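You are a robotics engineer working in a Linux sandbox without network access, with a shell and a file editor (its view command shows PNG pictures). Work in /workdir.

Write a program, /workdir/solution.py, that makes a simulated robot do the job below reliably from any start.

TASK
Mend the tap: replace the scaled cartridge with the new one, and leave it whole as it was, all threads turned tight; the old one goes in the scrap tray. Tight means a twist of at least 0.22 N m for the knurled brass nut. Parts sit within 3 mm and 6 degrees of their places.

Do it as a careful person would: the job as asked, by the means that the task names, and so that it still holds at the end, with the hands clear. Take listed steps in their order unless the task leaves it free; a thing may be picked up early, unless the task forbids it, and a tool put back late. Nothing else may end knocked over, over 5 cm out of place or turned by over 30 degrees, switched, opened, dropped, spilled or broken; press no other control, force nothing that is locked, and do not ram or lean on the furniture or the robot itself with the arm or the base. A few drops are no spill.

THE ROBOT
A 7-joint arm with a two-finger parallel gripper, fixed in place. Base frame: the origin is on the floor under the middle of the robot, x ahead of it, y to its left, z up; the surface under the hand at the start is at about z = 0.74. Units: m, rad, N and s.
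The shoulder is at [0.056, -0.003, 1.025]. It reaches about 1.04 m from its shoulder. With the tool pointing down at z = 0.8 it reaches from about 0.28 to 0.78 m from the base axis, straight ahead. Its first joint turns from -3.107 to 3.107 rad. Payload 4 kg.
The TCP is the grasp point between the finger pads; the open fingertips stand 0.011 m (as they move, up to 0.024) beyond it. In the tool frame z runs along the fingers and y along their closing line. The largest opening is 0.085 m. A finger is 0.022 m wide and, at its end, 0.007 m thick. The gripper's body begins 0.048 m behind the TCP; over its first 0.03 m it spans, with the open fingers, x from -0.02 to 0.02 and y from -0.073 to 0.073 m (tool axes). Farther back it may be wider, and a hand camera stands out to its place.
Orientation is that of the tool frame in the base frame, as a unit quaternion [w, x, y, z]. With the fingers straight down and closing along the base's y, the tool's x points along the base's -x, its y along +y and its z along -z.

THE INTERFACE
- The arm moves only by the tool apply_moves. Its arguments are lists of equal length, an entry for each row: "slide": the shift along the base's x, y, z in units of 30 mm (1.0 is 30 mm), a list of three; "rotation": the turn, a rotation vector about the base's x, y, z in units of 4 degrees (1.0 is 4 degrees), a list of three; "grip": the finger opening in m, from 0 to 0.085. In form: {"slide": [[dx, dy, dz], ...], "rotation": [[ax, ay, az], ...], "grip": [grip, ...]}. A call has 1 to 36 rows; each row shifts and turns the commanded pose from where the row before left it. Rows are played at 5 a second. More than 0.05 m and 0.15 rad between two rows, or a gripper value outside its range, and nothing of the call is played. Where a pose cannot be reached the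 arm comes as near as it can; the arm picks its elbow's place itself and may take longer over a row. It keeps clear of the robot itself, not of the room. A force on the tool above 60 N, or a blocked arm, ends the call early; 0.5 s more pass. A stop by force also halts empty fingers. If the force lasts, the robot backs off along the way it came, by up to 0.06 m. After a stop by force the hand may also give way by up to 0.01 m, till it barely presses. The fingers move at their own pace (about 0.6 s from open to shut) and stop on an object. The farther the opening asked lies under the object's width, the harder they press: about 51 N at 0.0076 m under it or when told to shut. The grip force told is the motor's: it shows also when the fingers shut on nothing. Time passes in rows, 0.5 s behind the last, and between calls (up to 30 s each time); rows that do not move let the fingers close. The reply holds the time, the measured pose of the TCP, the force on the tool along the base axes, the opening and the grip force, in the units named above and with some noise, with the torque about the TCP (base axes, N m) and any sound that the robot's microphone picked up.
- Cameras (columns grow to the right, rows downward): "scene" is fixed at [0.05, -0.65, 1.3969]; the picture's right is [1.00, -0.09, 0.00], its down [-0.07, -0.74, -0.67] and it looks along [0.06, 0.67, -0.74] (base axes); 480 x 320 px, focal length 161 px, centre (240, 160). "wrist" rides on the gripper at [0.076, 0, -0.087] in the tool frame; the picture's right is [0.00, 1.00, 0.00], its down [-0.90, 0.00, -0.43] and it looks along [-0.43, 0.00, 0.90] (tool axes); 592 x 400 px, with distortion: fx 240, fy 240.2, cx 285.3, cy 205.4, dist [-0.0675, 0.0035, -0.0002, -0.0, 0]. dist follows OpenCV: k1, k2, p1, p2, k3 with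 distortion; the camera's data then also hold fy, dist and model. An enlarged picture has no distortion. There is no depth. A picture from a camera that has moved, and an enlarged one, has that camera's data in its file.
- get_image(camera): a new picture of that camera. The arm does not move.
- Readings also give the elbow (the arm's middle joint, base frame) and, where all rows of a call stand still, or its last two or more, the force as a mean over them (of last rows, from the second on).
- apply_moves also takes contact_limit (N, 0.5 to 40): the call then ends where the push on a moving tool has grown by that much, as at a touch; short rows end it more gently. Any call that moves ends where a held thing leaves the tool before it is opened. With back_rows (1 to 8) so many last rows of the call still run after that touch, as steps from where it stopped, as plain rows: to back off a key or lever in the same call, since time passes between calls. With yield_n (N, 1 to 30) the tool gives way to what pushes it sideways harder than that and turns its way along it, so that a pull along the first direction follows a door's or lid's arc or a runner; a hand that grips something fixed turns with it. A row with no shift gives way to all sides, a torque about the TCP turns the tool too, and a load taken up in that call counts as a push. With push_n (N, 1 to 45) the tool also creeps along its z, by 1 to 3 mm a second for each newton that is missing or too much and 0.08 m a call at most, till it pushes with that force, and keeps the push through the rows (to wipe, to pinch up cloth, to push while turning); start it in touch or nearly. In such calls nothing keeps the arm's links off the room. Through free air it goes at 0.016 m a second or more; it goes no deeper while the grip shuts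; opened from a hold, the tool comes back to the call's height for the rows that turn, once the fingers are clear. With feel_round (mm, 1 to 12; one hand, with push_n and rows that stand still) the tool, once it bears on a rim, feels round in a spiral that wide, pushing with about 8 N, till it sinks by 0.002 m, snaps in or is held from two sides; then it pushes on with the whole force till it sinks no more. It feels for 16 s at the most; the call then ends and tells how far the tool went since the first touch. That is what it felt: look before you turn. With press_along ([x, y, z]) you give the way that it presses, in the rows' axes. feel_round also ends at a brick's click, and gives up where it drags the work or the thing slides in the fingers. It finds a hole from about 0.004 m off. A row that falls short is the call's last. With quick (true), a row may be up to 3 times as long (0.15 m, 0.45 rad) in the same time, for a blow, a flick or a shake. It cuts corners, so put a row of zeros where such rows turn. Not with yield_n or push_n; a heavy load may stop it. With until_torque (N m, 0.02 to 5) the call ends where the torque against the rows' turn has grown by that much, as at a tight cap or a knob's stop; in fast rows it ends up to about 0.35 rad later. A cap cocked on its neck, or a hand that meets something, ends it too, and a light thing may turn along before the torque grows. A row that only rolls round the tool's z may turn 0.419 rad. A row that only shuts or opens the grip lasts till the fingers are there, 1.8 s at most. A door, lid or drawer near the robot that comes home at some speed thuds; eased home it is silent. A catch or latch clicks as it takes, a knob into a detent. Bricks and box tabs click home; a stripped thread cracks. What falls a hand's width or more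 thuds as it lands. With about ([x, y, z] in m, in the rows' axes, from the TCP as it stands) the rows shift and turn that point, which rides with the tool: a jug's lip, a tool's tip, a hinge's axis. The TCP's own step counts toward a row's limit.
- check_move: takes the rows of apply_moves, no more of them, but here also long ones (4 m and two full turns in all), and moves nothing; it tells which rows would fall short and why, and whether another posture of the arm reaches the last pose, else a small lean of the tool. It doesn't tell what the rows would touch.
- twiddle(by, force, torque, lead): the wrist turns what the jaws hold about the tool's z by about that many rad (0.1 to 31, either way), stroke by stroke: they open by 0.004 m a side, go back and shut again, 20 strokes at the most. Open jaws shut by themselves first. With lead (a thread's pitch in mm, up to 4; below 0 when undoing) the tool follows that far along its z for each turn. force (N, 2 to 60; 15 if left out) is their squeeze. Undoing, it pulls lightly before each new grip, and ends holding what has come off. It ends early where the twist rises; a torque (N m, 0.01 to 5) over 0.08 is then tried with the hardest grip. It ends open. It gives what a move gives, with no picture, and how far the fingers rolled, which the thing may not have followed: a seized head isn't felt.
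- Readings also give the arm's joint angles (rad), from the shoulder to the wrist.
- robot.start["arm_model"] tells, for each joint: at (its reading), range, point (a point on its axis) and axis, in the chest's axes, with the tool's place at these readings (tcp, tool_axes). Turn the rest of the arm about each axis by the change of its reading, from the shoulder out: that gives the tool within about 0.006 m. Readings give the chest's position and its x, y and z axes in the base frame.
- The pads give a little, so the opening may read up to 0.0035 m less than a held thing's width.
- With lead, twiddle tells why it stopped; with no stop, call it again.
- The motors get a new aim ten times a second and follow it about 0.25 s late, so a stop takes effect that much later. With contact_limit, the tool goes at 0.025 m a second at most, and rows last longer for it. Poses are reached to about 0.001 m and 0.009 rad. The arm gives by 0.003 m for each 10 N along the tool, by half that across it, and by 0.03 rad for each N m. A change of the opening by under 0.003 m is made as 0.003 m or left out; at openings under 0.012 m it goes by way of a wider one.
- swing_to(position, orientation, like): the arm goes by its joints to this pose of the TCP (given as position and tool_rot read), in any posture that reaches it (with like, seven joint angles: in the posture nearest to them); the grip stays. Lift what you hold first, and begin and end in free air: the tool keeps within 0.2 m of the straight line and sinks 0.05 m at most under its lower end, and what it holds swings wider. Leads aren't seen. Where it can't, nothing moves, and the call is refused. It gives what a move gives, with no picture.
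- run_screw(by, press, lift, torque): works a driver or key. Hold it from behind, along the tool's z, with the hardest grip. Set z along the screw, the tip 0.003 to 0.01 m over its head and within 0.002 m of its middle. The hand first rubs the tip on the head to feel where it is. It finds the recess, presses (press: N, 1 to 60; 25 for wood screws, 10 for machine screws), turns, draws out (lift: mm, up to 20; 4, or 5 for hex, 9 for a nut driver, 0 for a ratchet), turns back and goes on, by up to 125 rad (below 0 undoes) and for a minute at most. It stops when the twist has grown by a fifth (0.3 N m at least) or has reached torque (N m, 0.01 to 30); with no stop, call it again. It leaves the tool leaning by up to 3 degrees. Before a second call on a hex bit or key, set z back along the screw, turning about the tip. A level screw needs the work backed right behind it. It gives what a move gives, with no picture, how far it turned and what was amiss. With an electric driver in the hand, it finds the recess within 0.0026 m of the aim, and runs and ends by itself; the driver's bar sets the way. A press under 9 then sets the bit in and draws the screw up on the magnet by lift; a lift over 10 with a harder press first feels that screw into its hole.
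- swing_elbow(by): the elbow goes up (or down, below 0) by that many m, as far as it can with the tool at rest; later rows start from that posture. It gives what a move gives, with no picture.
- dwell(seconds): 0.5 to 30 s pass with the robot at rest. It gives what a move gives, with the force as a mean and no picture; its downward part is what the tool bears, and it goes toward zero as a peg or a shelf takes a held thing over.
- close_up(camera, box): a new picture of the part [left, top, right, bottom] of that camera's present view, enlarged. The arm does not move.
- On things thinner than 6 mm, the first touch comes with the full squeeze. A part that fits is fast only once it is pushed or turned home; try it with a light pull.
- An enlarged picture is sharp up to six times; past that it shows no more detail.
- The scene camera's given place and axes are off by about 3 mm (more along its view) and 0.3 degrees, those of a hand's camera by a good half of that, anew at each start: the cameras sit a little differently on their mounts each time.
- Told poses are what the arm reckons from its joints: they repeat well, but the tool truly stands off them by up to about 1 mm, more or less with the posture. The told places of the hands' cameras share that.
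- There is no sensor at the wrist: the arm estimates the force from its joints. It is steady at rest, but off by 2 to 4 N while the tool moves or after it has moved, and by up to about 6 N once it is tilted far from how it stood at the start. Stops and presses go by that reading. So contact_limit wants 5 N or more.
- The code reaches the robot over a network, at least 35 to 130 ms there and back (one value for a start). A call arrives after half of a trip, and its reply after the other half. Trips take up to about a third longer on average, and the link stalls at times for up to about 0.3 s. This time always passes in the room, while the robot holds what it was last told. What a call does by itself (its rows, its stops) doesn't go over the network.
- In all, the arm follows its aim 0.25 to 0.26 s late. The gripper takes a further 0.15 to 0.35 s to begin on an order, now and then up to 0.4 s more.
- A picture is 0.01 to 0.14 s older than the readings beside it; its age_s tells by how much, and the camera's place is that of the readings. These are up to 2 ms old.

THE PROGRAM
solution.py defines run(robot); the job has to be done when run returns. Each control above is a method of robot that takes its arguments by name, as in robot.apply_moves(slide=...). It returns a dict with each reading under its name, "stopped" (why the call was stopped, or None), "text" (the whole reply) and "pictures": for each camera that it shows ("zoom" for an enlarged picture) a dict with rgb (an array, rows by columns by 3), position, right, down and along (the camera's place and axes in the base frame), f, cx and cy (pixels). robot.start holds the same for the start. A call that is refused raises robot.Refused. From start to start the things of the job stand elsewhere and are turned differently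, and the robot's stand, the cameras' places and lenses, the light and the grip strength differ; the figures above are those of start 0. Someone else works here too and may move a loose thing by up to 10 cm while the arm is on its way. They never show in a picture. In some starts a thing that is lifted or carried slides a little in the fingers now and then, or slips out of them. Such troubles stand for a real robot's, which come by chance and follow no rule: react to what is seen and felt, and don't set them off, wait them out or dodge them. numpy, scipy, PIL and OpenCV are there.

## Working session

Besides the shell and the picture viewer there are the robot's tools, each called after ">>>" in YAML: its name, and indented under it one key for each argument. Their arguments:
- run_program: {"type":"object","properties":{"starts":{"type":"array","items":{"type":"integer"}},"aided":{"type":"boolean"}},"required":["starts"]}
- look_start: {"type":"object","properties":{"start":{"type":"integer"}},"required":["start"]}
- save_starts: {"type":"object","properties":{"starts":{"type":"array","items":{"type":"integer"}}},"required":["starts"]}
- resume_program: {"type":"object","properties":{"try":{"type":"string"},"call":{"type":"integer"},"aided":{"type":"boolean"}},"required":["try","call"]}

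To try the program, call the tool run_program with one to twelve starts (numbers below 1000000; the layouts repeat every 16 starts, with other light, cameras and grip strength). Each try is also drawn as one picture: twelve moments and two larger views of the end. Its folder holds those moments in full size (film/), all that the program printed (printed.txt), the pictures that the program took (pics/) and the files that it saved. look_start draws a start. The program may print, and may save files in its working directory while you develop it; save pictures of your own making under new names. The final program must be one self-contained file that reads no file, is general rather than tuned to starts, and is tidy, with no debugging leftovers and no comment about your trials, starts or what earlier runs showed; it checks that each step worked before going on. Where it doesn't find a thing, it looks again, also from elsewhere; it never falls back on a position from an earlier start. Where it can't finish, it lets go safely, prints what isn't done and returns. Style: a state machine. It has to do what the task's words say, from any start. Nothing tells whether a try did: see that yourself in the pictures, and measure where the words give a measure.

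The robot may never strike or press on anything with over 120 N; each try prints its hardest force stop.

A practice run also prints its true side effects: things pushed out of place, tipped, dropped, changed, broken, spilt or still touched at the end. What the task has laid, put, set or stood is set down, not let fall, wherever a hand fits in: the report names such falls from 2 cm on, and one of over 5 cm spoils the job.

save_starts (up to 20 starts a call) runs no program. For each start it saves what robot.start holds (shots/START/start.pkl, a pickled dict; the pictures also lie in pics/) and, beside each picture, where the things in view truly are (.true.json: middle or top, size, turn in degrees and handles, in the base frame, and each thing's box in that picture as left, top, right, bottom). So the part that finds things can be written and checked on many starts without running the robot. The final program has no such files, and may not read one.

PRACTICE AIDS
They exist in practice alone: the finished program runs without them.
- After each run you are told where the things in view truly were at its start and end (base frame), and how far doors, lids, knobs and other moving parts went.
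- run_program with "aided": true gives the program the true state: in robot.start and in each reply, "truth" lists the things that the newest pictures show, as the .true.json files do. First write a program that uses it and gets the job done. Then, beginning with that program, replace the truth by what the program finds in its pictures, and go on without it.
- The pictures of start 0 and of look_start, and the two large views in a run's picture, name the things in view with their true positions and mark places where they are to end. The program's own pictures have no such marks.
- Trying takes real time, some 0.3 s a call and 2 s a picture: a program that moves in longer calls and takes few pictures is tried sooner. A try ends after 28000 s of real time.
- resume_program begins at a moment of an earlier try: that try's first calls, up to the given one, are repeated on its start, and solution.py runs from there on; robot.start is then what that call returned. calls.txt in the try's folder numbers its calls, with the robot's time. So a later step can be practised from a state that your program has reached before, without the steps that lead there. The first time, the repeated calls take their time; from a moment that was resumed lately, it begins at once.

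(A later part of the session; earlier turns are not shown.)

```bash
cd /workdir && cat src/c_parts.py src/d_vision.py
```

```text
# ---------------------------------------------------------------------------- the parts

@dataclass(eq=False)
class Part:
    """A part as drawn (mm, z up from its foot, x to its key or handle), and where it is now."""
    name: str
    colour: str
    profile: list       # (z, inner radius, outer radius) of its turned body
    circles: list       # (radius, z) of its round edges
    face: tuple         # (radius, z) of a circle on its top that has its colour
    width: float        # between the pads
    hold: float         # height of the fingertips as they hold it
    seat: float         # height of its foot over the bench when it is fitted
    hollows: list = field(default_factory=list)  # round edges that show only from below
    lines: list = field(default_factory=list)    # straight edges, by their ends
    barrels: list = field(default_factory=list)  # (radius, z from, z to) of its round walls
    handle: tuple = ()                           # (x, z) of the end of its handle
    keyed: bool = False                          # it has a key and is held by its square stem
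    reversible: bool = False                     # it is the same either way up
    crown: float = 0.0                           # opening at which the fingertips bear on its top
    entry: float = 0.0                           # how far over its seat it rests till driven home
    flank: float = 90.0                          # its tilt in degrees as it lies on its side
    tight: bool = False                          # it takes a strong pull to get it off
    place: str = "tap"                           # tap, hand, bench, tray, lost or fallen
    pose: np.ndarray = None

    @property
    def height(self):
        return self.profile[-1][0] * MM

    @property
    def radius(self):
        return max(outer for _, _, outer in self.profile) * MM

    @property
    def length(self):
        """How far it stands out from its axis, along x."""
        return self.handle[0] * MM if self.handle else self.radius

    @property
    def tipping(self):
        """The tilt beyond which it may fall over."""
        return math.atan2(self.radius, 0.68 * self.height)

    @property
    def steady(self):
        """A tilt from which it falls back onto its foot without much rocking."""
        return max(self.tipping / 2, self.tipping - 22 * DEG)

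    @cached_property
    def skin(self):
        """Points all over its outside."""
        return np.vstack([circle(outer, z)[0][::2] for z, _, outer in self.profile]
                         + [segment(*ends)[0] for ends in self.lines])

    def posts(self, pose):
        """The room that it takes up at this pose, as upright posts (x, y, radius, top)."""
        discs = [(0, z, outer) for z, _, outer in self.profile]
        if self.handle:
            discs += [(x, self.handle[1], 13) for x in np.linspace(35, self.handle[0] - 10, 4)]
        x, z, radii = np.array(discs, float).T * MM
        tops = carry(pose, np.c_[x, 0 * x, z])
        return np.c_[tops[:, :2], radii, tops[:, 2] + radii * math.sin(tilt_of(pose))]

    def pinches(self):
        """Where the pads can take it, as (frame, half length, width): the fingers close along the
        frame's y, and each pad touches along its z."""
        for (r, low, high), yaw in itertools.product(np.array(self.barrels) * MM,
                                                     np.arange(0, 360, 15) * DEG):
            if not self.handle or abs(math.cos(yaw)) > 0.6:
                yield upright(UP * (low + high) / 2, yaw), (high - low) / 2, 2 * r
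        if self.handle:
            for side in (-1, 1):
                axes = turn([side * math.pi / 2, 0, 0])
                yield frame(UP * self.height / 2, axes), 0.012, self.height

    def contains(self, points):
        z, inner, outer = np.array(self.profile, float).T * MM
        r, h = np.hypot(points[..., 0], points[..., 1]), points[..., 2]
        film = 0.3 * MM
        return ((h > film) & (h < z[-1] - film) & (r > np.interp(h, z, inner) + film)
                & (r < np.minimum(np.interp(h, z, outer), np.interp(h + film, z, outer)) - film))

    def edges(self, eye):
        """Points and tangents of the edges that show from a place in the part's own frame."""
        circles = self.circles + self.hollows if eye[2] < 0 else self.circles
        pieces = [circle(*c) for c in circles] + [segment(*ends) for ends in self.lines]
        for r, z0, z1 in self.barrels:
            if flat(eye) > 1.5 * r * MM:
                for side in (-1, 1):
                    rim = r * heading(math.atan2(eye[1], eye[0])
                                      + side * math.acos(r * MM / flat(eye)))
                    pieces.append(segment(at_height(rim, z0), at_height(rim, z1)))
        points, tangents = (np.vstack(column) for column in zip(*pieces))
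        shown = ~self.contains(sight_lines(points, eye)).any(axis=1)
        return points[shown], tangents[shown]


def circle(r, z):
    a = np.linspace(0, 2 * math.pi, int(20 + 2 * r), endpoint=False)
    return (np.c_[r * np.cos(a), r * np.sin(a), np.full_like(a, z)] * MM,
            np.c_[-np.sin(a), np.cos(a), 0 * a])


def segment(a, b):
    a, b = np.array(a, float), np.array(b, float)
    length = np.linalg.norm(b - a)
    count = int(3 + length / 4)
    share = (np.arange(count)[:, None] + 0.7) / (count + 0.4)
    return (a + share * (b - a)) * MM, np.tile((b - a) / length, (count, 1))


def mirrored(lines):
    return lines + [tuple((x, -y, z) for x, y, z in ends) for ends in lines]


def sight_lines(points, eye):
    """Samples along the way from each point to the eye."""
    way = eye - points
    way /= np.linalg.norm(way, axis=1, keepdims=True)
    return points[:, None] + way[:, None] * np.geomspace(1, 90, 36)[:, None] * MM


KEY_TOP = 34.5


def cartridge(name, colour, place):
    return Part(name, colour, face=(15, 35.7), width=9, hold=58, seat=68, keyed=True,
                entry=26, tight=True, place=place,
                profile=[(0, -1, 17.5), (35.6, -1, 17.5), (35.7, -1, 12.3), (49.5, -1, 12.3),
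                         (49.6, -1, 9), (55.8, -1, 9), (55.9, -1, 5.5), (78, -1, 5.5)],
                circles=[(17.4, 0.3), (17.4, 35.4), (12.2, 49.3), (9, 49.8)],
                barrels=[(17.5, 6, 34), (12.3, 37, 48), (5.5, 58, 76)],
                lines=mirrored([((18, 3, KEY_TOP), (20.8, 3, KEY_TOP)),
                                ((20.8, 3, 29), (20.8, 3, KEY_TOP))]))


def tap_parts():
    """The parts in the order in which they come off, and the new cartridge."""
    lever = Part("lever", "chrome", face=(10, 22), width=46.6, hold=1.5, seat=130, handle=(90, 33),
                 entry=3, tight=True,
                 profile=[(0, -1, 23.5), (14, -1, 23.5), (21.8, -1, 17.8)],
                 circles=[(17.8, 21.8), (23.5, 0)], hollows=[(7.5, 0)], barrels=[(23.5, 1, 13)],
                 lines=mirrored([((22, 12.9, 18.5), (40, 11.6, 21)),
                                 ((42, 11.5, 21.5), (83, 10.3, 30))]))
    dome = Part("dome", "chrome", face=(19, 37), width=54, hold=3.5, seat=88,
                crown=31, entry=2, flank=111, tight=True,
                profile=[(0, 25, 27), (21, 25, 27), (30, 22, 24.5), (38.3, 16, 17.5)],
                circles=[(16, 38.3), (27, 0)], hollows=[(25.1, 0)], barrels=[(27, 1, 20)])
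    ring = Part("limit ring", "red", face=(11.7, 9), width=28, hold=1.5, seat=118,
                crown=20, reversible=True,
                profile=[(0, 9.5, 14), (9, 9.5, 14)],
                circles=[(9.5, 9), (13.9, 9), (9.5, 0), (14, 0)], barrels=[(14, 1, 8)])
    nut = Part("nut", "brass", face=(16, 18), width=48.6, hold=2, seat=92.3,
               crown=28, entry=5.5,
               profile=[(0, 21.5, 24.5), (12, 21.5, 24.5), (12.1, 13.2, 24.5), (14.3, 13.2, 24.5),
                        (14.4, 13.2, 19), (18, 13.2, 19)],
               circles=[(13.2, 18), (19, 18), (24.5, 14.3), (24.6, 0)],
               hollows=[(22.8, 0), (13.2, 12)], barrels=[(24.5, 1, 13)])
    return (lever, dome, ring, nut, cartridge("old cartridge", "scale", "tap"),
            cartridge("new cartridge", "blue", "bench"))


BLOCK_SIZE, BLOCK_TOP = np.array([0.1, 0.15]), 15.5
BLOCK = Part("block", "wood", face=(40, BLOCK_TOP), width=0, hold=0, seat=0, circles=[],
             profile=[(0, -1, 0), (BLOCK_TOP, -1, 0)],
             lines=mirrored([((-49.9, 74.7, BLOCK_TOP), (49.9, 74.7, BLOCK_TOP)),
                             ((-29.6, 109.6, 3), (29.6, 109.6, 3))]
                            + [((s * 49.9, 30, BLOCK_TOP), (s * 49.9, 74.7, BLOCK_TOP))
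                               for s in (-1, 1)]
                            + [((s * 29.6, 83, 3), (s * 29.6, 109.6, 3)) for s in (-1, 1)]))
SPOUT_LENGTH, SPOUT_TOP = 0.115, 0.085
NECK_TOP, TAP_TOP = 0.10, 0.155
TRAY_SIZE, TRAY_FLOOR, TRAY_RIM = np.array([0.132, 0.102]), 0.004, 0.03
THREAD_PITCH = 1.5


# ---------------------------------------------------------------------------- seeing

def nudged(delta, about):
    """The motion by a shift and a rotation vector that are given in the frame `about`."""
    return about @ frame(delta[:3], turn(delta[3:])) @ np.linalg.inv(about)


def colour_mask(rgb, colour):
    r, g, b = np.moveaxis(np.asarray(rgb, np.float32) + 1, -1, 0)
    high, low = np.maximum(np.maximum(r, g), b), np.minimum(np.minimum(r, g), b)
    return {
        "blue": lambda: (r < 0.58 * b) & (g < 0.85 * b) & (b > 30),
        "red": lambda: (np.maximum(g, b) < 0.55 * r) & (r > 45),
        "wood": lambda: (g > 0.6 * r) & (g < 0.9 * r) & (b > 0.28 * r) & (b < 0.7 * r) & (r > 85),
        "brass": lambda: (g > 0.55 * r) & (g < 1.03 * r) & (b < 0.8 * g) & (r > 35),
        "scale": lambda: (g > 0.8 * r) & (b > 0.55 * r) & (b < 0.88 * r) & (r > 60),
        "chrome": lambda: low > 0.6 * high,
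        "grey": lambda: (low > 0.72 * high) & (high > 28),
    }[colour]()


class View:
    """A picture with its camera; for the hand camera also the hand's pose and opening."""

    def __init__(self, picture, tool=None, gap=None, mount=np.zeros(6)):
        self.picture, self.tool, self.gap = picture, tool, gap
        axes = np.array([picture["right"], picture["down"], picture["along"]]).T
        self.told = frame(picture["position"], Rotation.from_matrix(axes).as_matrix())
        self.rgb = picture["rgb"].astype(np.float32)
        self.soft = cv2.GaussianBlur(self.rgb, (0, 0), 0.8)
        self.posts = []     # things that are known to be in the way
        self.remount(mount)

    def remount(self, mount):
        """Corrects the camera's told place by a shift and a turn in its own axes."""
        self.camera = self.told @ frame(mount[:3], turn(mount[3:]))
        self.eye = self.camera[:3, 3]

    def project(self, points):
        local = (points - self.eye) @ self.camera[:3, :3]
        depth = np.maximum(local[..., 2], 0.01)
        x, y = local[..., 0] / depth, local[..., 1] / depth
        p = self.picture
        if p.get("dist") is not None:
            k1, k2, p1, p2, k3 = p["dist"]
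            r2 = np.minimum(x * x + y * y, 3.0)
            gain = 1 + r2 * (k1 + r2 * (k2 + r2 * k3))
            x, y = (x * gain + 2 * p1 * x * y + p2 * (r2 + 2 * x * x),
                    y * gain + 2 * p2 * x * y + p1 * (r2 + 2 * y * y))
        return np.stack([p["cx"] + p["f"] * x, p["cy"] + p.get("fy", p["f"]) * y], -1) - 0.5

    def scale(self, point):
        """Pixels to a mm at that point."""
        return self.picture["f"] * MM / ((point - self.eye) @ self.camera[:3, 2])

    def frames(self, pixels):
        rows, columns = self.rgb.shape[:2]
        return ((pixels > 1) & (pixels < [columns - 2, rows - 2])).all(axis=-1)

    def hand_hides(self, points):
        if self.tool is None:
            return np.zeros(len(points), bool)
        to_tool = np.linalg.inv(self.tool)
        eye, local = carry(to_tool, self.eye), carry(to_tool, points)
        hidden = np.zeros(len(points), bool)
        tip, half = fingertip(self.gap), self.gap / 2 + 0.3 * MM
        for low, high in (((-0.0115, half, -0.05), (0.0115, half + 0.009, tip + 0.5 * MM)),
                          ((-0.018, half + 0.002, -0.05), (0.018, half + 0.022, tip - 0.022)),
                          ((-0.02, half + 0.002, -0.08), (0.02, 0.075, tip - 0.04)),
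                          ((-0.038, 0, -0.15), (0.021, 0.045, -0.046))):
            for side in ((1, 1, 1), (1, -1, 1)):
                way = (local - eye) * side + 1e-9
                a, b = (low - eye * side) / way, (high - eye * side) / way
                enter, leave = np.minimum(a, b).max(axis=1), np.maximum(a, b).min(axis=1)
                hidden |= (enter < leave) & (enter < 1) & (leave > 0)
        return hidden

    def posts_hide(self, points):
        hidden, way = np.zeros(len(points), bool), self.eye - points
        for x, y, radius, top in self.posts:
            apart = [x, y] - points[:, :2]
            nearest = (apart * way[:, :2]).sum(1) / ((way[:, :2] ** 2).sum(1) + 1e-9)
            share = np.clip(nearest, 0, (top - points[:, 2]) / way[:, 2])
            passing = np.hypot(*(apart - share[:, None] * way[:, :2]).T)
            hidden |= (points[:, 2] < top) & (passing < radius)
        return hidden

    def shows(self, points):
        hidden = self.hand_hides(points) | self.posts_hide(points)
        return self.frames(self.project(points)) & ~hidden

    def colours(self, points):
        return sample(self.rgb, self.project(points))

    def outline(self, part, pose):
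        """The part's edge points and tangents (in its own frame) that this view shows."""
        points, tangents = part.edges(carry(np.linalg.inv(pose), self.eye))
        shown = self.shows(carry(pose, points))
        return points[shown], tangents[shown]

    def normals(self, points, tangents):
        pixels = self.project(points)
        along = self.project(points + tangents * 0.2 * MM) - pixels
        along /= np.linalg.norm(along, axis=-1, keepdims=True) + 1e-9
        return pixels, along[..., ::-1] * [-1, 1]

    def slopes(self, blur):
        """The products xx, xy and yy of the picture's slopes, after a blur in pixels."""
        blur = max(0.8, blur)
        soft = cv2.GaussianBlur(self.rgb, (0, 0), blur)
        gx, gy = (cv2.Sobel(soft, -1, *order) * blur / 8 for order in ((1, 0), (0, 1)))
        return np.stack([(gx * gx).mean(-1), (gx * gy).mean(-1), (gy * gy).mean(-1)], -1)

    def score(self, outline, poses, blur):
        """For each pose, how well the outline lies on edges of the picture (0 to 1).
        blur is in mm at the part."""
        points, tangents = outline
        if len(points) < 8:
            return np.zeros(len(poses))
        slopes = self.slopes(blur * self.scale(poses[0][:3, 3]))
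        scores = []
        for batch in np.array_split(poses, 1 + len(poses) // 1500):
            axes = batch[:, :3, :3].transpose(0, 2, 1)
            pixels, n = self.normals(points @ axes + batch[:, None, :3, 3], tangents @ axes)
            edges = edge_across(sample(slopes, pixels), n) * self.frames(pixels)
            scores.append(edges.mean(axis=1))
        return np.concatenate(scores)

    def nearest_edges(self, points, tangents, window):
        """The edge next to each outline point, looked for `window` mm across the outline."""
        pixels, normal = self.normals(points, tangents)
        window = max(1.5, window * self.scale(points.mean(axis=0)))
        offsets = np.arange(-window - 1.5, window + 1.51, 0.25)
        line = pixels[:, None] + offsets[:, None] * normal[:, None]
        along = (normal[:, ::-1] * [1, -1])[:, None]
        profile = sum(sample(self.soft, line + k * along) for k in (-3, -1.5, 0, 1.5, 3)) / 5
        slope = np.linalg.norm(profile[:, 8:] - profile[:, :-8], axis=-1)
        offsets = offsets[4:-4]
        peaks = slope == ndimage.maximum_filter1d(slope, 7, axis=1)
        peaks[:, [0, -1]] = False
        weight = peaks * np.sqrt(slope) * np.exp(-(offsets / window) ** 2)
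        best = weight.argmax(axis=1)
        strength = (slope * peaks)[np.arange(len(best)), best]
        trust = np.clip((strength - 5) / 15, 0, 1)
        return pixels + normal * offsets[best][:, None], normal, trust


def edge_across(slopes, normal):
    """How clearly these slopes make an edge across a normal (0 to 1)."""
    xx, xy, yy = np.moveaxis(slopes, -1, 0)
    nx, ny = np.moveaxis(normal, -1, 0)
    across = xx * nx * nx + 2 * xy * nx * ny + yy * ny * ny
    edge = np.maximum(np.sqrt(np.abs(across)) - 1.5 * np.sqrt(np.abs(xx + yy - across)), 0)
    return edge / (edge + 5)


def sample(image, pixels):
    """The image's values at pixels given in an array of any shape."""
    listed = np.asarray(pixels, np.float32).reshape(-1, 2)
    grid = np.pad(listed, ((0, -len(listed) % 1024), (0, 0))).reshape(-1, 1024, 2)
    values = cv2.remap(image, grid, None, cv2.INTER_LINEAR, borderMode=cv2.BORDER_REPLICATE)
    return values.reshape(-1, 3)[:len(listed)].reshape(*pixels.shape[:-1], 3)


def fit_edges(views, part, place, freedom, windows=(1.2, 0.8, 0.5, 0.4, 0.4), all_round=False):
    """Pulls a part's outline onto the edges in the views. place(parameters) gives the part's pose;
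    freedom tells how far each parameter is likely to be from zero. Gives the parameters and the
    share of the outline that ends up on an edge (with all_round: in its worst direction)."""
    x, share = np.zeros(len(freedom)), 0.0
    for window in windows:
        pose = place(x * freedom)
        seen = []
        for view in views:
            points, tangents = view.outline(part, pose)
            if len(points) >= 8:
                found = view.nearest_edges(carry(pose, points), tangents @ pose[:3, :3].T, window)
                seen.append((view, points, *found, view.scale(pose[:3, 3])))
        if not seen:
            return x * freedom, 0.0

        def misses(y):
            moved = place(y * freedom)
            return np.concatenate([((view.project(carry(moved, points)) - edge) * normal).sum(1)
                                   / scale for view, points, edge, normal, _, scale in seen])

        trust = np.concatenate([entry[4] for entry in seen])
        for _ in range(3):
            miss = misses(x)
            slopes = np.stack([(misses(x + 1e-3 * e) - miss) / 1e-3 for e in np.eye(len(x))], 1)
            weight = trust / (1 + (miss / (0.4 * window)) ** 2) / 0.4 ** 2
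            x = x - np.linalg.solve(slopes.T @ (slopes * weight[:, None]) + np.eye(len(x)),
                                    slopes.T @ (weight * miss) + x)
        hits = (np.abs(misses(x)) < 0.75 * window) & (trust > 0.15)
        share = hits.mean()
        if all_round:
            ways = np.array([heading(way)[:2] for way in np.arange(8) * math.pi / 8])
            facing = (np.vstack([entry[3] for entry in seen]) @ ways.T) ** 2
            share = (hits @ facing / facing.sum(axis=0)).min()
    place(x * freedom)
    return x * freedom, share


def refine(views, part, pose, freedom, about=None, **options):
    """Fits a pose that is already nearly right; freedom is in mm and degrees in the frame about."""
    about = frame(pose[:3, 3]) if about is None else about
    delta, share = fit_edges(views, part, lambda d: nudged(d, about) @ pose,
                             np.multiply(freedom, [MM] * 3 + [DEG] * 3), **options)
    return nudged(delta, about) @ pose, share


def pose_grid(pose, about, *ranges):
    """Poses from shifts (mm) and turns (degrees) in the frame about; a range is (most, step)."""
    axes = [np.arange(-(most // step), most // step + 1) * step for most, step in ranges]
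    deltas = np.stack(np.meshgrid(*axes, indexing="ij"), -1).reshape(-1, 6)
    motions = np.tile(np.eye(4), (len(deltas), 1, 1))
    motions[:, :3, :3], motions[:, :3, 3] = turn(deltas[:, 3:] * DEG), deltas[:, :3] * MM
    return about @ motions @ np.linalg.inv(about) @ pose


def best_poses(poses, scores, count, apart=2.5 * MM):
    """The best poses that lie apart from each other."""
    scores, chosen = scores.copy(), []
    while len(chosen) < count and scores.max() > 0:
        chosen.append(poses[scores.argmax()])
        scores[np.linalg.norm(poses[:, :3, 3] - chosen[-1][:3, 3], axis=1) < apart] = 0
    return chosen


FIXED = (0, 1)


class Votes:
    """Scores an outline at all places round a point at once, by sliding it over a view's edges."""
    CELL, RIM, WAYS = 1.5, 36, 12

    def __init__(self, view, centre, spread):
        self.view, self.centre = view, view.project(centre)
        self.shift = int(spread / MM / self.CELL)
        self.cell = self.CELL * view.scale(centre)
        cells = np.arange(-self.shift - self.RIM, self.shift + self.RIM + 1)
        pixels = self.centre + np.stack(np.meshgrid(cells, cells), -1) * self.cell
        slopes = sample(view.slopes(0.5 * self.cell), pixels)
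        edges = np.stack([edge_across(slopes, heading(way)[:2]) * view.frames(pixels)
                          for way in np.arange(self.WAYS) * math.pi / self.WAYS])
        edges = 0.5 * edges + 0.5 * ndimage.maximum_filter(edges, (1, 3, 3))
        self.edges = np.lib.stride_tricks.sliding_window_view(
            edges.astype(np.float32), [2 * self.shift + 1] * 2, axis=(1, 2))

    def cells(self, points, most):
        cells = np.rint((self.view.project(points) - self.centre) / self.cell).astype(int)
        return tuple(np.clip(cells, -most, most).T[::-1] + most)

    def tally(self, part, pose):
        """The score of the part's outline for each shift from this pose."""
        points, tangents = part.edges(carry(np.linalg.inv(pose), self.view.eye))
        points, tangents = carry(pose, points[::2]), tangents[::2] @ pose[:3, :3].T
        normals = self.view.normals(points, tangents)[1]
        ways = np.rint(np.arctan2(normals[:, 1], normals[:, 0]) / math.pi * self.WAYS).astype(int)
        return self.edges[(ways % self.WAYS, *self.cells(points, self.RIM))].mean(axis=0)


class Plan:
    """A view redrawn from above, on a level square of the given height."""
    CELL = 0.002

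    def __init__(self, view, centre, half, z):
        self.corner = at_height(centre, z) - [half, half, 0]
        count = int(2 * half / self.CELL)
        self.points = self.point(np.stack(np.meshgrid(np.arange(count), np.arange(count)), -1))
        self.rgb = view.colours(self.points)
        self.seen = view.shows(self.points.reshape(-1, 3)).reshape(count, count)
        grey = self.seen & colour_mask(self.rgb, "grey")
        light = cv2.GaussianBlur(self.rgb.mean(axis=-1), (0, 0), 0.8)
        self.light = light / (np.median(light[grey]) if grey.any() else 1)
        self.bench = grey & (self.light > 0.45) & (self.light < 1.75)
        self.busy = ndimage.morphological_gradient(self.light, 3) > 0.3

    def point(self, cell):
        cell = np.asarray(cell, float)
        return self.corner + np.concatenate([cell, 0 * cell[..., :1]], -1) * self.CELL

    def blobs(self, mask, smallest, largest, bridge=0.006):
        """Patches of the mask with bench round them, as (middle, sides, yaw of the long side)."""
        size = 2 * int(bridge / self.CELL / 2) + 1
        disc = cv2.getStructuringElement(cv2.MORPH_ELLIPSE, (size, size))
        mask = cv2.morphologyEx((mask & self.seen).astype(np.uint8), cv2.MORPH_CLOSE, disc)
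        found = []
        for contour in cv2.findContours(mask, cv2.RETR_EXTERNAL, cv2.CHAIN_APPROX_NONE)[0]:
            middle, sides, angle = cv2.minAreaRect(contour)
            sides = (np.array(sides) + 1) * self.CELL
            if sides.min() < smallest or sides.max() > largest:
                continue
            body = cv2.fillConvexPoly(np.zeros_like(mask), cv2.convexHull(contour), 1)
            near, far = (cv2.dilate(body, np.ones((n, n), np.uint8)) > 0 for n in (7, 19))
            if (self.bench & far & ~near).sum() > 0.3 * (far & ~near).sum():
                found.append((self.point(middle), np.sort(sides)[::-1],
                              (angle + 90 * (sides[1] > sides[0])) * DEG))
        return sorted(found, key=lambda blob: -blob[1].prod())
```

```bash
cd /workdir && cat src/e_find.py src/f_eyes.py
```

```text
def find_standing(view, part, near, spread):
    """Looks for a part that stands upright within `spread` mm of a pose. Gives its pose and the
    share of its outline that the picture bears out."""
    body = replace(part, lines=[])
    poses = pose_grid(near, frame(near[:3, 3]), (spread, 1), (spread, 1), *[FIXED] * 4)
    fits = [(near, 0.0)]
    for pose in best_poses(poses, view.score(view.outline(body, near), poses, 0.7), 4):
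        pose, share = refine([view], body, pose, [2, 2, 0.3, 0.01, 0.01, 0.01])
        if part.lines:
            pose, share = refine([view], part, find_yaw(view, part, pose),
                                 [1, 1, 0.3, 0.01, 0.01, 3], windows=(0.8, 0.5, 0.4, 0.4))
        fits.append((pose, share * looks_right([view], part, pose)))
    return max(fits, key=lambda fit: fit[1])


def find_fallen(views, part, near, hints, possible):
    """Looks for a part that lies any way round, near a point or at one of the poses in hints.
    possible(part, pose) tells at which poses it can rest."""
    body, middle = replace(part, lines=[]), UP * part.height / 2
    spread = 0.075 if part.handle else 0.05
    steps = [np.arange(-most, most + MM, 2 * MM) for most in (spread, spread, 0.026)]
    places = near + np.stack(np.meshgrid(*steps), -1).reshape(-1, 3)
    for x, y, radius, top in views[0].posts:
        beside = np.hypot(*(places[:, :2] - [x, y]).T) > radius
        places = places[beside | (places[:, 2] > top - 0.04)]
    votes = [Votes(view, near, spread + 0.01) for view in views]
    cells = [each.cells(places, each.shift) for each in votes]
    found = []
    for axes in directions(9 * DEG):
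        pose = frame(near - axes @ middle, axes)
        scores = sum(each.tally(body, pose)[at] for each, at in zip(votes, cells))
        scores[places[:, 2] - near[2] + carry(pose, body.skin)[:, 2].min() < BENCH - 3 * MM] = 0
        pose = frame(places[scores.argmax()] - near) @ pose
        if looks_right(views, part, pose):
            found.append((scores.max(), pose))
    seeds = []
    for _, pose in sorted(found, key=lambda each: -each[0]):
        if all(np.linalg.norm(carry(pose, middle) - carry(seed, middle)) > 5 * MM
               or pose[:3, 2] @ seed[:3, 2] < 0.93 for seed in seeds):
            seeds.append(pose)
    fits = [(frame(near), 0.0)]
    for pose in hints + seeds[:14]:
        pose, _ = refine(views, body, pose, [2, 2, 2, 5, 5, 0.01], pose @ frame(middle),
                         windows=(2.5, 1.5, 1))
        if part.handle:
            poses = pose_grid(pose, pose, *[FIXED] * 5, (180, 1))
            scores = sum(view.score(straight_edges(part), poses, 1.5) for view in views)
            pose = poses[scores.argmax()]
        pose, share = refine(views, part if part.handle else body, pose,
                             [2, 2, 2, 4, 4, 3 if part.handle else 0.01], pose @ frame(middle),
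                             windows=(2, 1.5, 1, 0.7, 0.5), all_round=True)
        if (looks_right(views, part, pose) and possible(part, pose)
                and np.mean([view.shows(carry(pose, part.skin)) for view in views]) > 0.4):
            fits.append((pose, share))
    pose, share = max(fits, key=lambda fit: fit[1])
    if part.reversible and pose[2, 2] < 0:
        pose = pose @ frame(UP * part.height, turn([0, math.pi, 0]))
    return pose, share


def directions(step):
    """Axes whose z points every way, about a step apart."""
    for tilt in np.arange(0, math.pi + step / 2, step):
        count = 1 + int(2 * math.pi * abs(math.sin(tilt)) / step)
        for yaw in np.linspace(0, 2 * math.pi, count, endpoint=False):
            yield turn(UP * yaw) @ turn([0, tilt, 0])


def straight_edges(part):
    return [np.vstack(column) for column in zip(*(segment(*ends) for ends in part.lines))]


def find_yaw(view, part, pose):
    """Turns a pose about its axis till the handle or the key lies where the picture shows it."""
    poses = pose_grid(pose, pose, *[FIXED] * 5, (180, 1))
    if part.keyed:
        key = np.array([[19.2, y, KEY_TOP] for y in (-3, -1.5, 0, 1.5, 3)]) * MM
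        points = np.array([carry(p, key) for p in poses])
        scores = view.colours(points)[..., 0].mean(axis=1)
        eye = carry(np.linalg.inv(pose), view.eye)
        middles = carry(np.linalg.inv(pose), points[:, 2])
        scores[part.contains(sight_lines(middles, eye)).any(axis=1)] = 0
    else:
        scores = view.score(straight_edges(part), poses, 0.7)
    return poses[ndimage.gaussian_filter1d(scores, 1.5, mode="wrap").argmax()]


def looks_right(views, part, pose):
    """Whether the part's face has the part's colour."""
    points = carry(pose, circle(*part.face)[0])
    colours = np.vstack([view.colours(points)[view.shows(points)] for view in views])
    return len(colours) > 4 and colour_mask(colours, part.colour).mean() > 0.3


def find_held(view, part, near, slack):
    """Looks for a part between the pads, where it can slide and swing but not move sideways.
    slack is how far it may be from a pose, in mm and in degrees."""
    pads = view.tool @ frame([0, 0, fingertip(view.gap) - 0.01])
    slide, swing = slack
    poses = pose_grid(near, pads, (slide, 1), FIXED, (slide, 1), FIXED, (swing, 2), FIXED)
    scores = view.score(view.outline(part, near), poses, 0.6)
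    spin = 2 * bool(part.lines) + 0.01
    options = dict(about=pads, windows=(0.8, 0.6, 0.4, 0.3, 0.3))
    unmoved = refine([view], part, near, [0.7, 0.7, 0.5, 0.1, 0.2, spin], **options)
    fits = [refine([view], part, pose, [1.5, 0.7, 1.5, 0.3, 2, spin], **options)
            for pose in [near] + best_poses(poses, scores, 4, 1.5 * MM)]
    moved = max(fits, key=lambda fit: fit[1])
    return moved if moved[1] > unmoved[1] + 0.08 else unmoved


def find_block(view, middle, yaw):
    """Fits the tap's block to a patch of wood with this middle and this long side."""
    near = upright(at_height(middle, BENCH), yaw + math.pi / 2)
    view.posts = [(*middle[:2], 0.028, BENCH + TAP_TOP)]
    poses = pose_grid(near, near, (20, 2), (20, 2), FIXED, FIXED, FIXED, (12, 2))
    pose = poses[view.score(view.outline(BLOCK, near), poses, 1.5).argmax()]
    return refine([view], BLOCK, pose, [3, 3, 3, 0.01, 0.01, 2], windows=(3, 2, 1.5, 1.2))


def find_changes(before, after, centre):
    """Places on the bench where two sets of views from the same poses differ, clearest first."""
    change, count = 0, 0
    for old, new in zip(before, after):
        old, new = (Plan(view, centre, 0.6, BENCH + 0.012) for view in (old, new))
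        was, now = (np.log(cv2.GaussianBlur(plan.rgb, (0, 0), 1) + 15) for plan in (old, new))
        seen = old.seen & new.seen
        now -= np.median((now - was)[seen], axis=0)
        spread = np.ones((3, 3))
        beyond = np.maximum(now - cv2.dilate(was, spread), cv2.erode(was, spread) - now).max(-1)
        change, count = change + seen * np.clip(beyond - 0.1, 0, 0.3), count + seen
    change = cv2.GaussianBlur(change / np.maximum(count, 1.5), (0, 0), 5)
    peaks = (change == ndimage.maximum_filter(change, 45)) & (change > 0.04)
    return list(new.points[peaks][np.argsort(-change[peaks])])


class Eyes:
    """Takes the pictures, and knows how the hand camera really sits on its mount."""

    def __init__(self, robot, arm):
        self.robot, self.arm = robot, arm
        self.mount = np.zeros(6)
        self.first = View(robot.start["pictures"]["wrist"], arm.pose, arm.gap)
        self.offset = flat(carry(np.linalg.inv(arm.pose), self.first.eye))

    def view(self, picture):
        return View(picture, self.arm.pose, self.arm.gap, self.mount)

    def scene(self):
        return View(self.robot.get_image(camera="scene")["pictures"]["scene"])

    def wide(self):
        return self.view(self.robot.get_image(camera="wrist")["pictures"]["wrist"])

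    def close(self, point, half):
        """An enlarged view that reaches about `half` to either side of a point."""
        self.arm.settle()
        point = carry(self.first.tool @ np.linalg.inv(self.arm.pose), point)
        size = np.array(self.first.rgb.shape[1::-1], float)
        box = size * np.clip(2 * half / MM * self.first.scale(point) / size[1], 1 / 6, 1)
        corner = np.clip(self.first.project(point) - box / 2, 0, size - box)
        sides = [int(side) for side in (*corner, *(corner + box))]
        return self.view(self.robot.close_up(camera="wrist", box=sides)["pictures"]["zoom"])

    def calibrate(self, views, pose):
        """Fits the tap's block and the camera's mount together, from views at several yaws."""
        def place(x):
            for view in views:
                view.remount(x[3:])
            return upright(pose[:3, 3] + [x[0], x[1], 0], yaw_of(pose) + x[2])

        for each in views:
            each.posts = [(*pose[:2, 3], 0.028, BENCH + TAP_TOP)]
        freedom = np.array([10 * MM, 10 * MM, 5 * DEG] + [3 * MM] * 3 + [0.2 * DEG] * 3)
        x, share = fit_edges(views, BLOCK, place, freedom, windows=(7, 5, 3, 2, 1, 0.6, 0.6))
        self.mount = x[3:]
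        return place(x), share

    def blobs(self, view, colour, z, smallest, largest, bridge=0.01):
        """Patches of a colour on the bench within the arm's reach, the largest first."""
        plan = Plan(view, self.arm.shoulder, 1.05, BENCH + z)
        if colour == "chrome":
            mask = plan.busy | ~plan.bench
        else:
            mask = colour_mask(plan.rgb, colour)
        if colour != "red":
            mask &= ~ndimage.binary_dilation(colour_mask(plan.rgb, "red"), iterations=3)
        return [blob for blob in plan.blobs(mask, smallest, largest, bridge)
                if 0.2 < self.arm.radius(blob[0]) < 1.0]


# ---------------------------------------------------------------------------- the bench

class Bench:
    """What stands where, and where there is room."""

    def __init__(self, parts, arm):
        self.parts, self.arm = parts, arm
        self.tap = None
        self.tray = None
        self.plan = None
        self.bare = None    # cells of the plan that show the bench top
        self.clear = None   # distance from each cell to the clutter at the bench's far side
        self.used = []      # spots at which parts have been set down

    def seat(self, part):
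        """The pose of a part that is fitted; a key lies opposite the spout."""
        return self.tap @ upright(UP * part.seat * MM, math.pi * part.keyed)

    def seats(self, part, pose):
        """Whether a part at this pose sits in its place on the tap."""
        off = np.linalg.inv(self.seat(part)) @ pose
        return (flat(off[:3, 3]) < 5 * MM and abs(off[2, 3]) < 8 * MM and tilt_of(off) < 12 * DEG
                and (not part.handle or abs(yaw_of(off)) < 15 * DEG))

    def bears(self, part, pose):
        """Whether a part can rest at this pose: on top of the tap, or down beside it."""
        local = np.linalg.inv(self.tap) @ pose
        skin, middle = carry(local, part.skin), carry(local, UP * part.height / 2)
        on_block = (np.abs(skin[:, :2]) < BLOCK_SIZE / 2 - 0.005).all(axis=1)
        height = (skin[:, 2] - on_block * BLOCK_TOP * MM).min()
        if height > TRAY_RIM + 0.006:
            return flat(middle) < 0.04 and middle[2] > part.seat * MM + part.height / 2 - 0.008
        return height > -0.006 and np.hypot(*skin[:, :2].T).min() > 0.02

    def is_alone(self, part, pose):
        """Whether there is nothing near a part at this pose that could be mistaken for it."""
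        skin = carry(pose, part.skin) * [1, 1, 0]
        return min(self.room(skin, 0, part), self.room_from_clutter(skin, 0)) > 0.02

    def in_tray(self, point):
        return (np.abs(carry(np.linalg.inv(self.tray), point)[:2]) < TRAY_SIZE / 2).all()

    def tap_top(self):
        tops = [part.seat * MM + part.height for part in self.parts if part.place == "tap"]
        return BENCH + max([NECK_TOP] + tops)

    def chart(self, views):
        """Maps the bare bench that these views show."""
        plans = [Plan(view, self.tap[:3, 3], 0.6, BENCH) for view in views]
        self.plan = plans[0]
        self.bare = ndimage.median_filter(np.any([plan.bench for plan in plans], axis=0), 3)
        near = np.linalg.norm(self.plan.points[..., :2] - self.arm.shoulder[:2], axis=-1) < 0.45
        free = ndimage.binary_opening(self.bare, iterations=4) | near
        unseen = ~np.any([plan.seen for plan in plans], axis=0)
        free |= ndimage.binary_closing(free, iterations=30) & unseen
        free = ndimage.binary_fill_holes(free)
        inside, outside = (ndimage.distance_transform_edt(cells) for cells in (free, ~free))
        self.clear = (inside - outside) * Plan.CELL

    def posts(self, but=None):
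        """The tap and the parts, as upright posts (x, y, radius, top)."""
        posts = [(*self.tap[:2, 3], 0.026, BENCH + NECK_TOP - 0.012),
                 (*self.tap[:2, 3], 0.022, BENCH + NECK_TOP)]
        posts += [(*carry(self.tap, [x, 0, 0])[:2], 0.016, BENCH + SPOUT_TOP)
                  for x in np.linspace(0.035, SPOUT_LENGTH - 0.012, 5)]
        for part in self.parts:
            if part is not but and part.place == "tap":
                posts += list(part.posts(self.seat(part)))
            elif part is not but and part.pose is not None:
                posts += list(part.posts(part.pose))
        return np.array(posts)

    def boxes(self):
        """The block, its clamp plate and the tray's floor and walls: (pose, half sizes, top)."""
        a, b = TRAY_SIZE / 2 - 0.004
        walls = [((s * a, 0, 0), (0.004, b)) for s in (-1, 1)]
        walls += [((0, s * b, 0), (a, 0.004)) for s in (-1, 1)]
        return ([(self.tap, BLOCK_SIZE / 2, BLOCK_TOP * MM), (self.tap, (0.03, 0.11), 0.004),
                 (self.tray, (a, b), TRAY_FLOOR)]
                + [(self.tray @ frame(middle), half, TRAY_RIM) for middle, half in walls])

    def room(self, centres, radii, but):
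        """The least distance from each set of spheres to what stands on the bench, but one part."""
        def distance(apart, top):
            return np.hypot(np.maximum(apart, 0), np.maximum(centres[..., 2] - top, 0))

        least = np.inf
        for x, y, radius, top in self.posts(but):
            apart = np.hypot(centres[..., 0] - x, centres[..., 1] - y) - radius
            least = np.minimum(least, distance(apart, top))
        for pose, half, top in self.boxes():
            apart = np.maximum(np.abs(carry(np.linalg.inv(pose), centres)[..., :2]) - half, 0)
            least = np.minimum(least, distance(np.linalg.norm(apart, axis=-1), BENCH + top))
        return (least - radii).min(axis=-1)

    def room_from_clutter(self, centres, radii):
        cells = np.rint((centres - self.plan.corner)[..., :2] / Plan.CELL).astype(int)
        column, row = np.moveaxis(np.clip(cells, 0, len(self.clear) - 1), -1, 0)
        return (self.clear[row, column] - radii).min(axis=-1)

    def is_open(self, point):
        """Whether a point lies on the open bench, or at least at the edge of it."""
        return self.room_from_clutter(point[None], 0) > -0.035

    def spots(self):
        """Bare places not used so far; roomy ones near the tap and the robot come first."""
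        room = ndimage.distance_transform_edt(self.bare)[::8, ::8].ravel() * Plan.CELL
        points = self.plan.points[::8, ::8].reshape(-1, 3)
        for spot in self.used:
            room = np.minimum(room, np.linalg.norm(points - spot, axis=1) - 0.03)
        radii = np.linalg.norm(points[:, :2] - self.arm.shoulder[:2], axis=1)
        cost = (np.linalg.norm(points - self.tap[:3, 3], axis=1) + 3 * np.maximum(0.09 - room, 0)
                + 2 * np.maximum(np.abs(radii - 0.52) - 0.08, 0))
        usable = (room > 0.05) & (radii > 0.34) & (radii < 0.66)
        return points[usable][np.argsort(cost[usable])]
```

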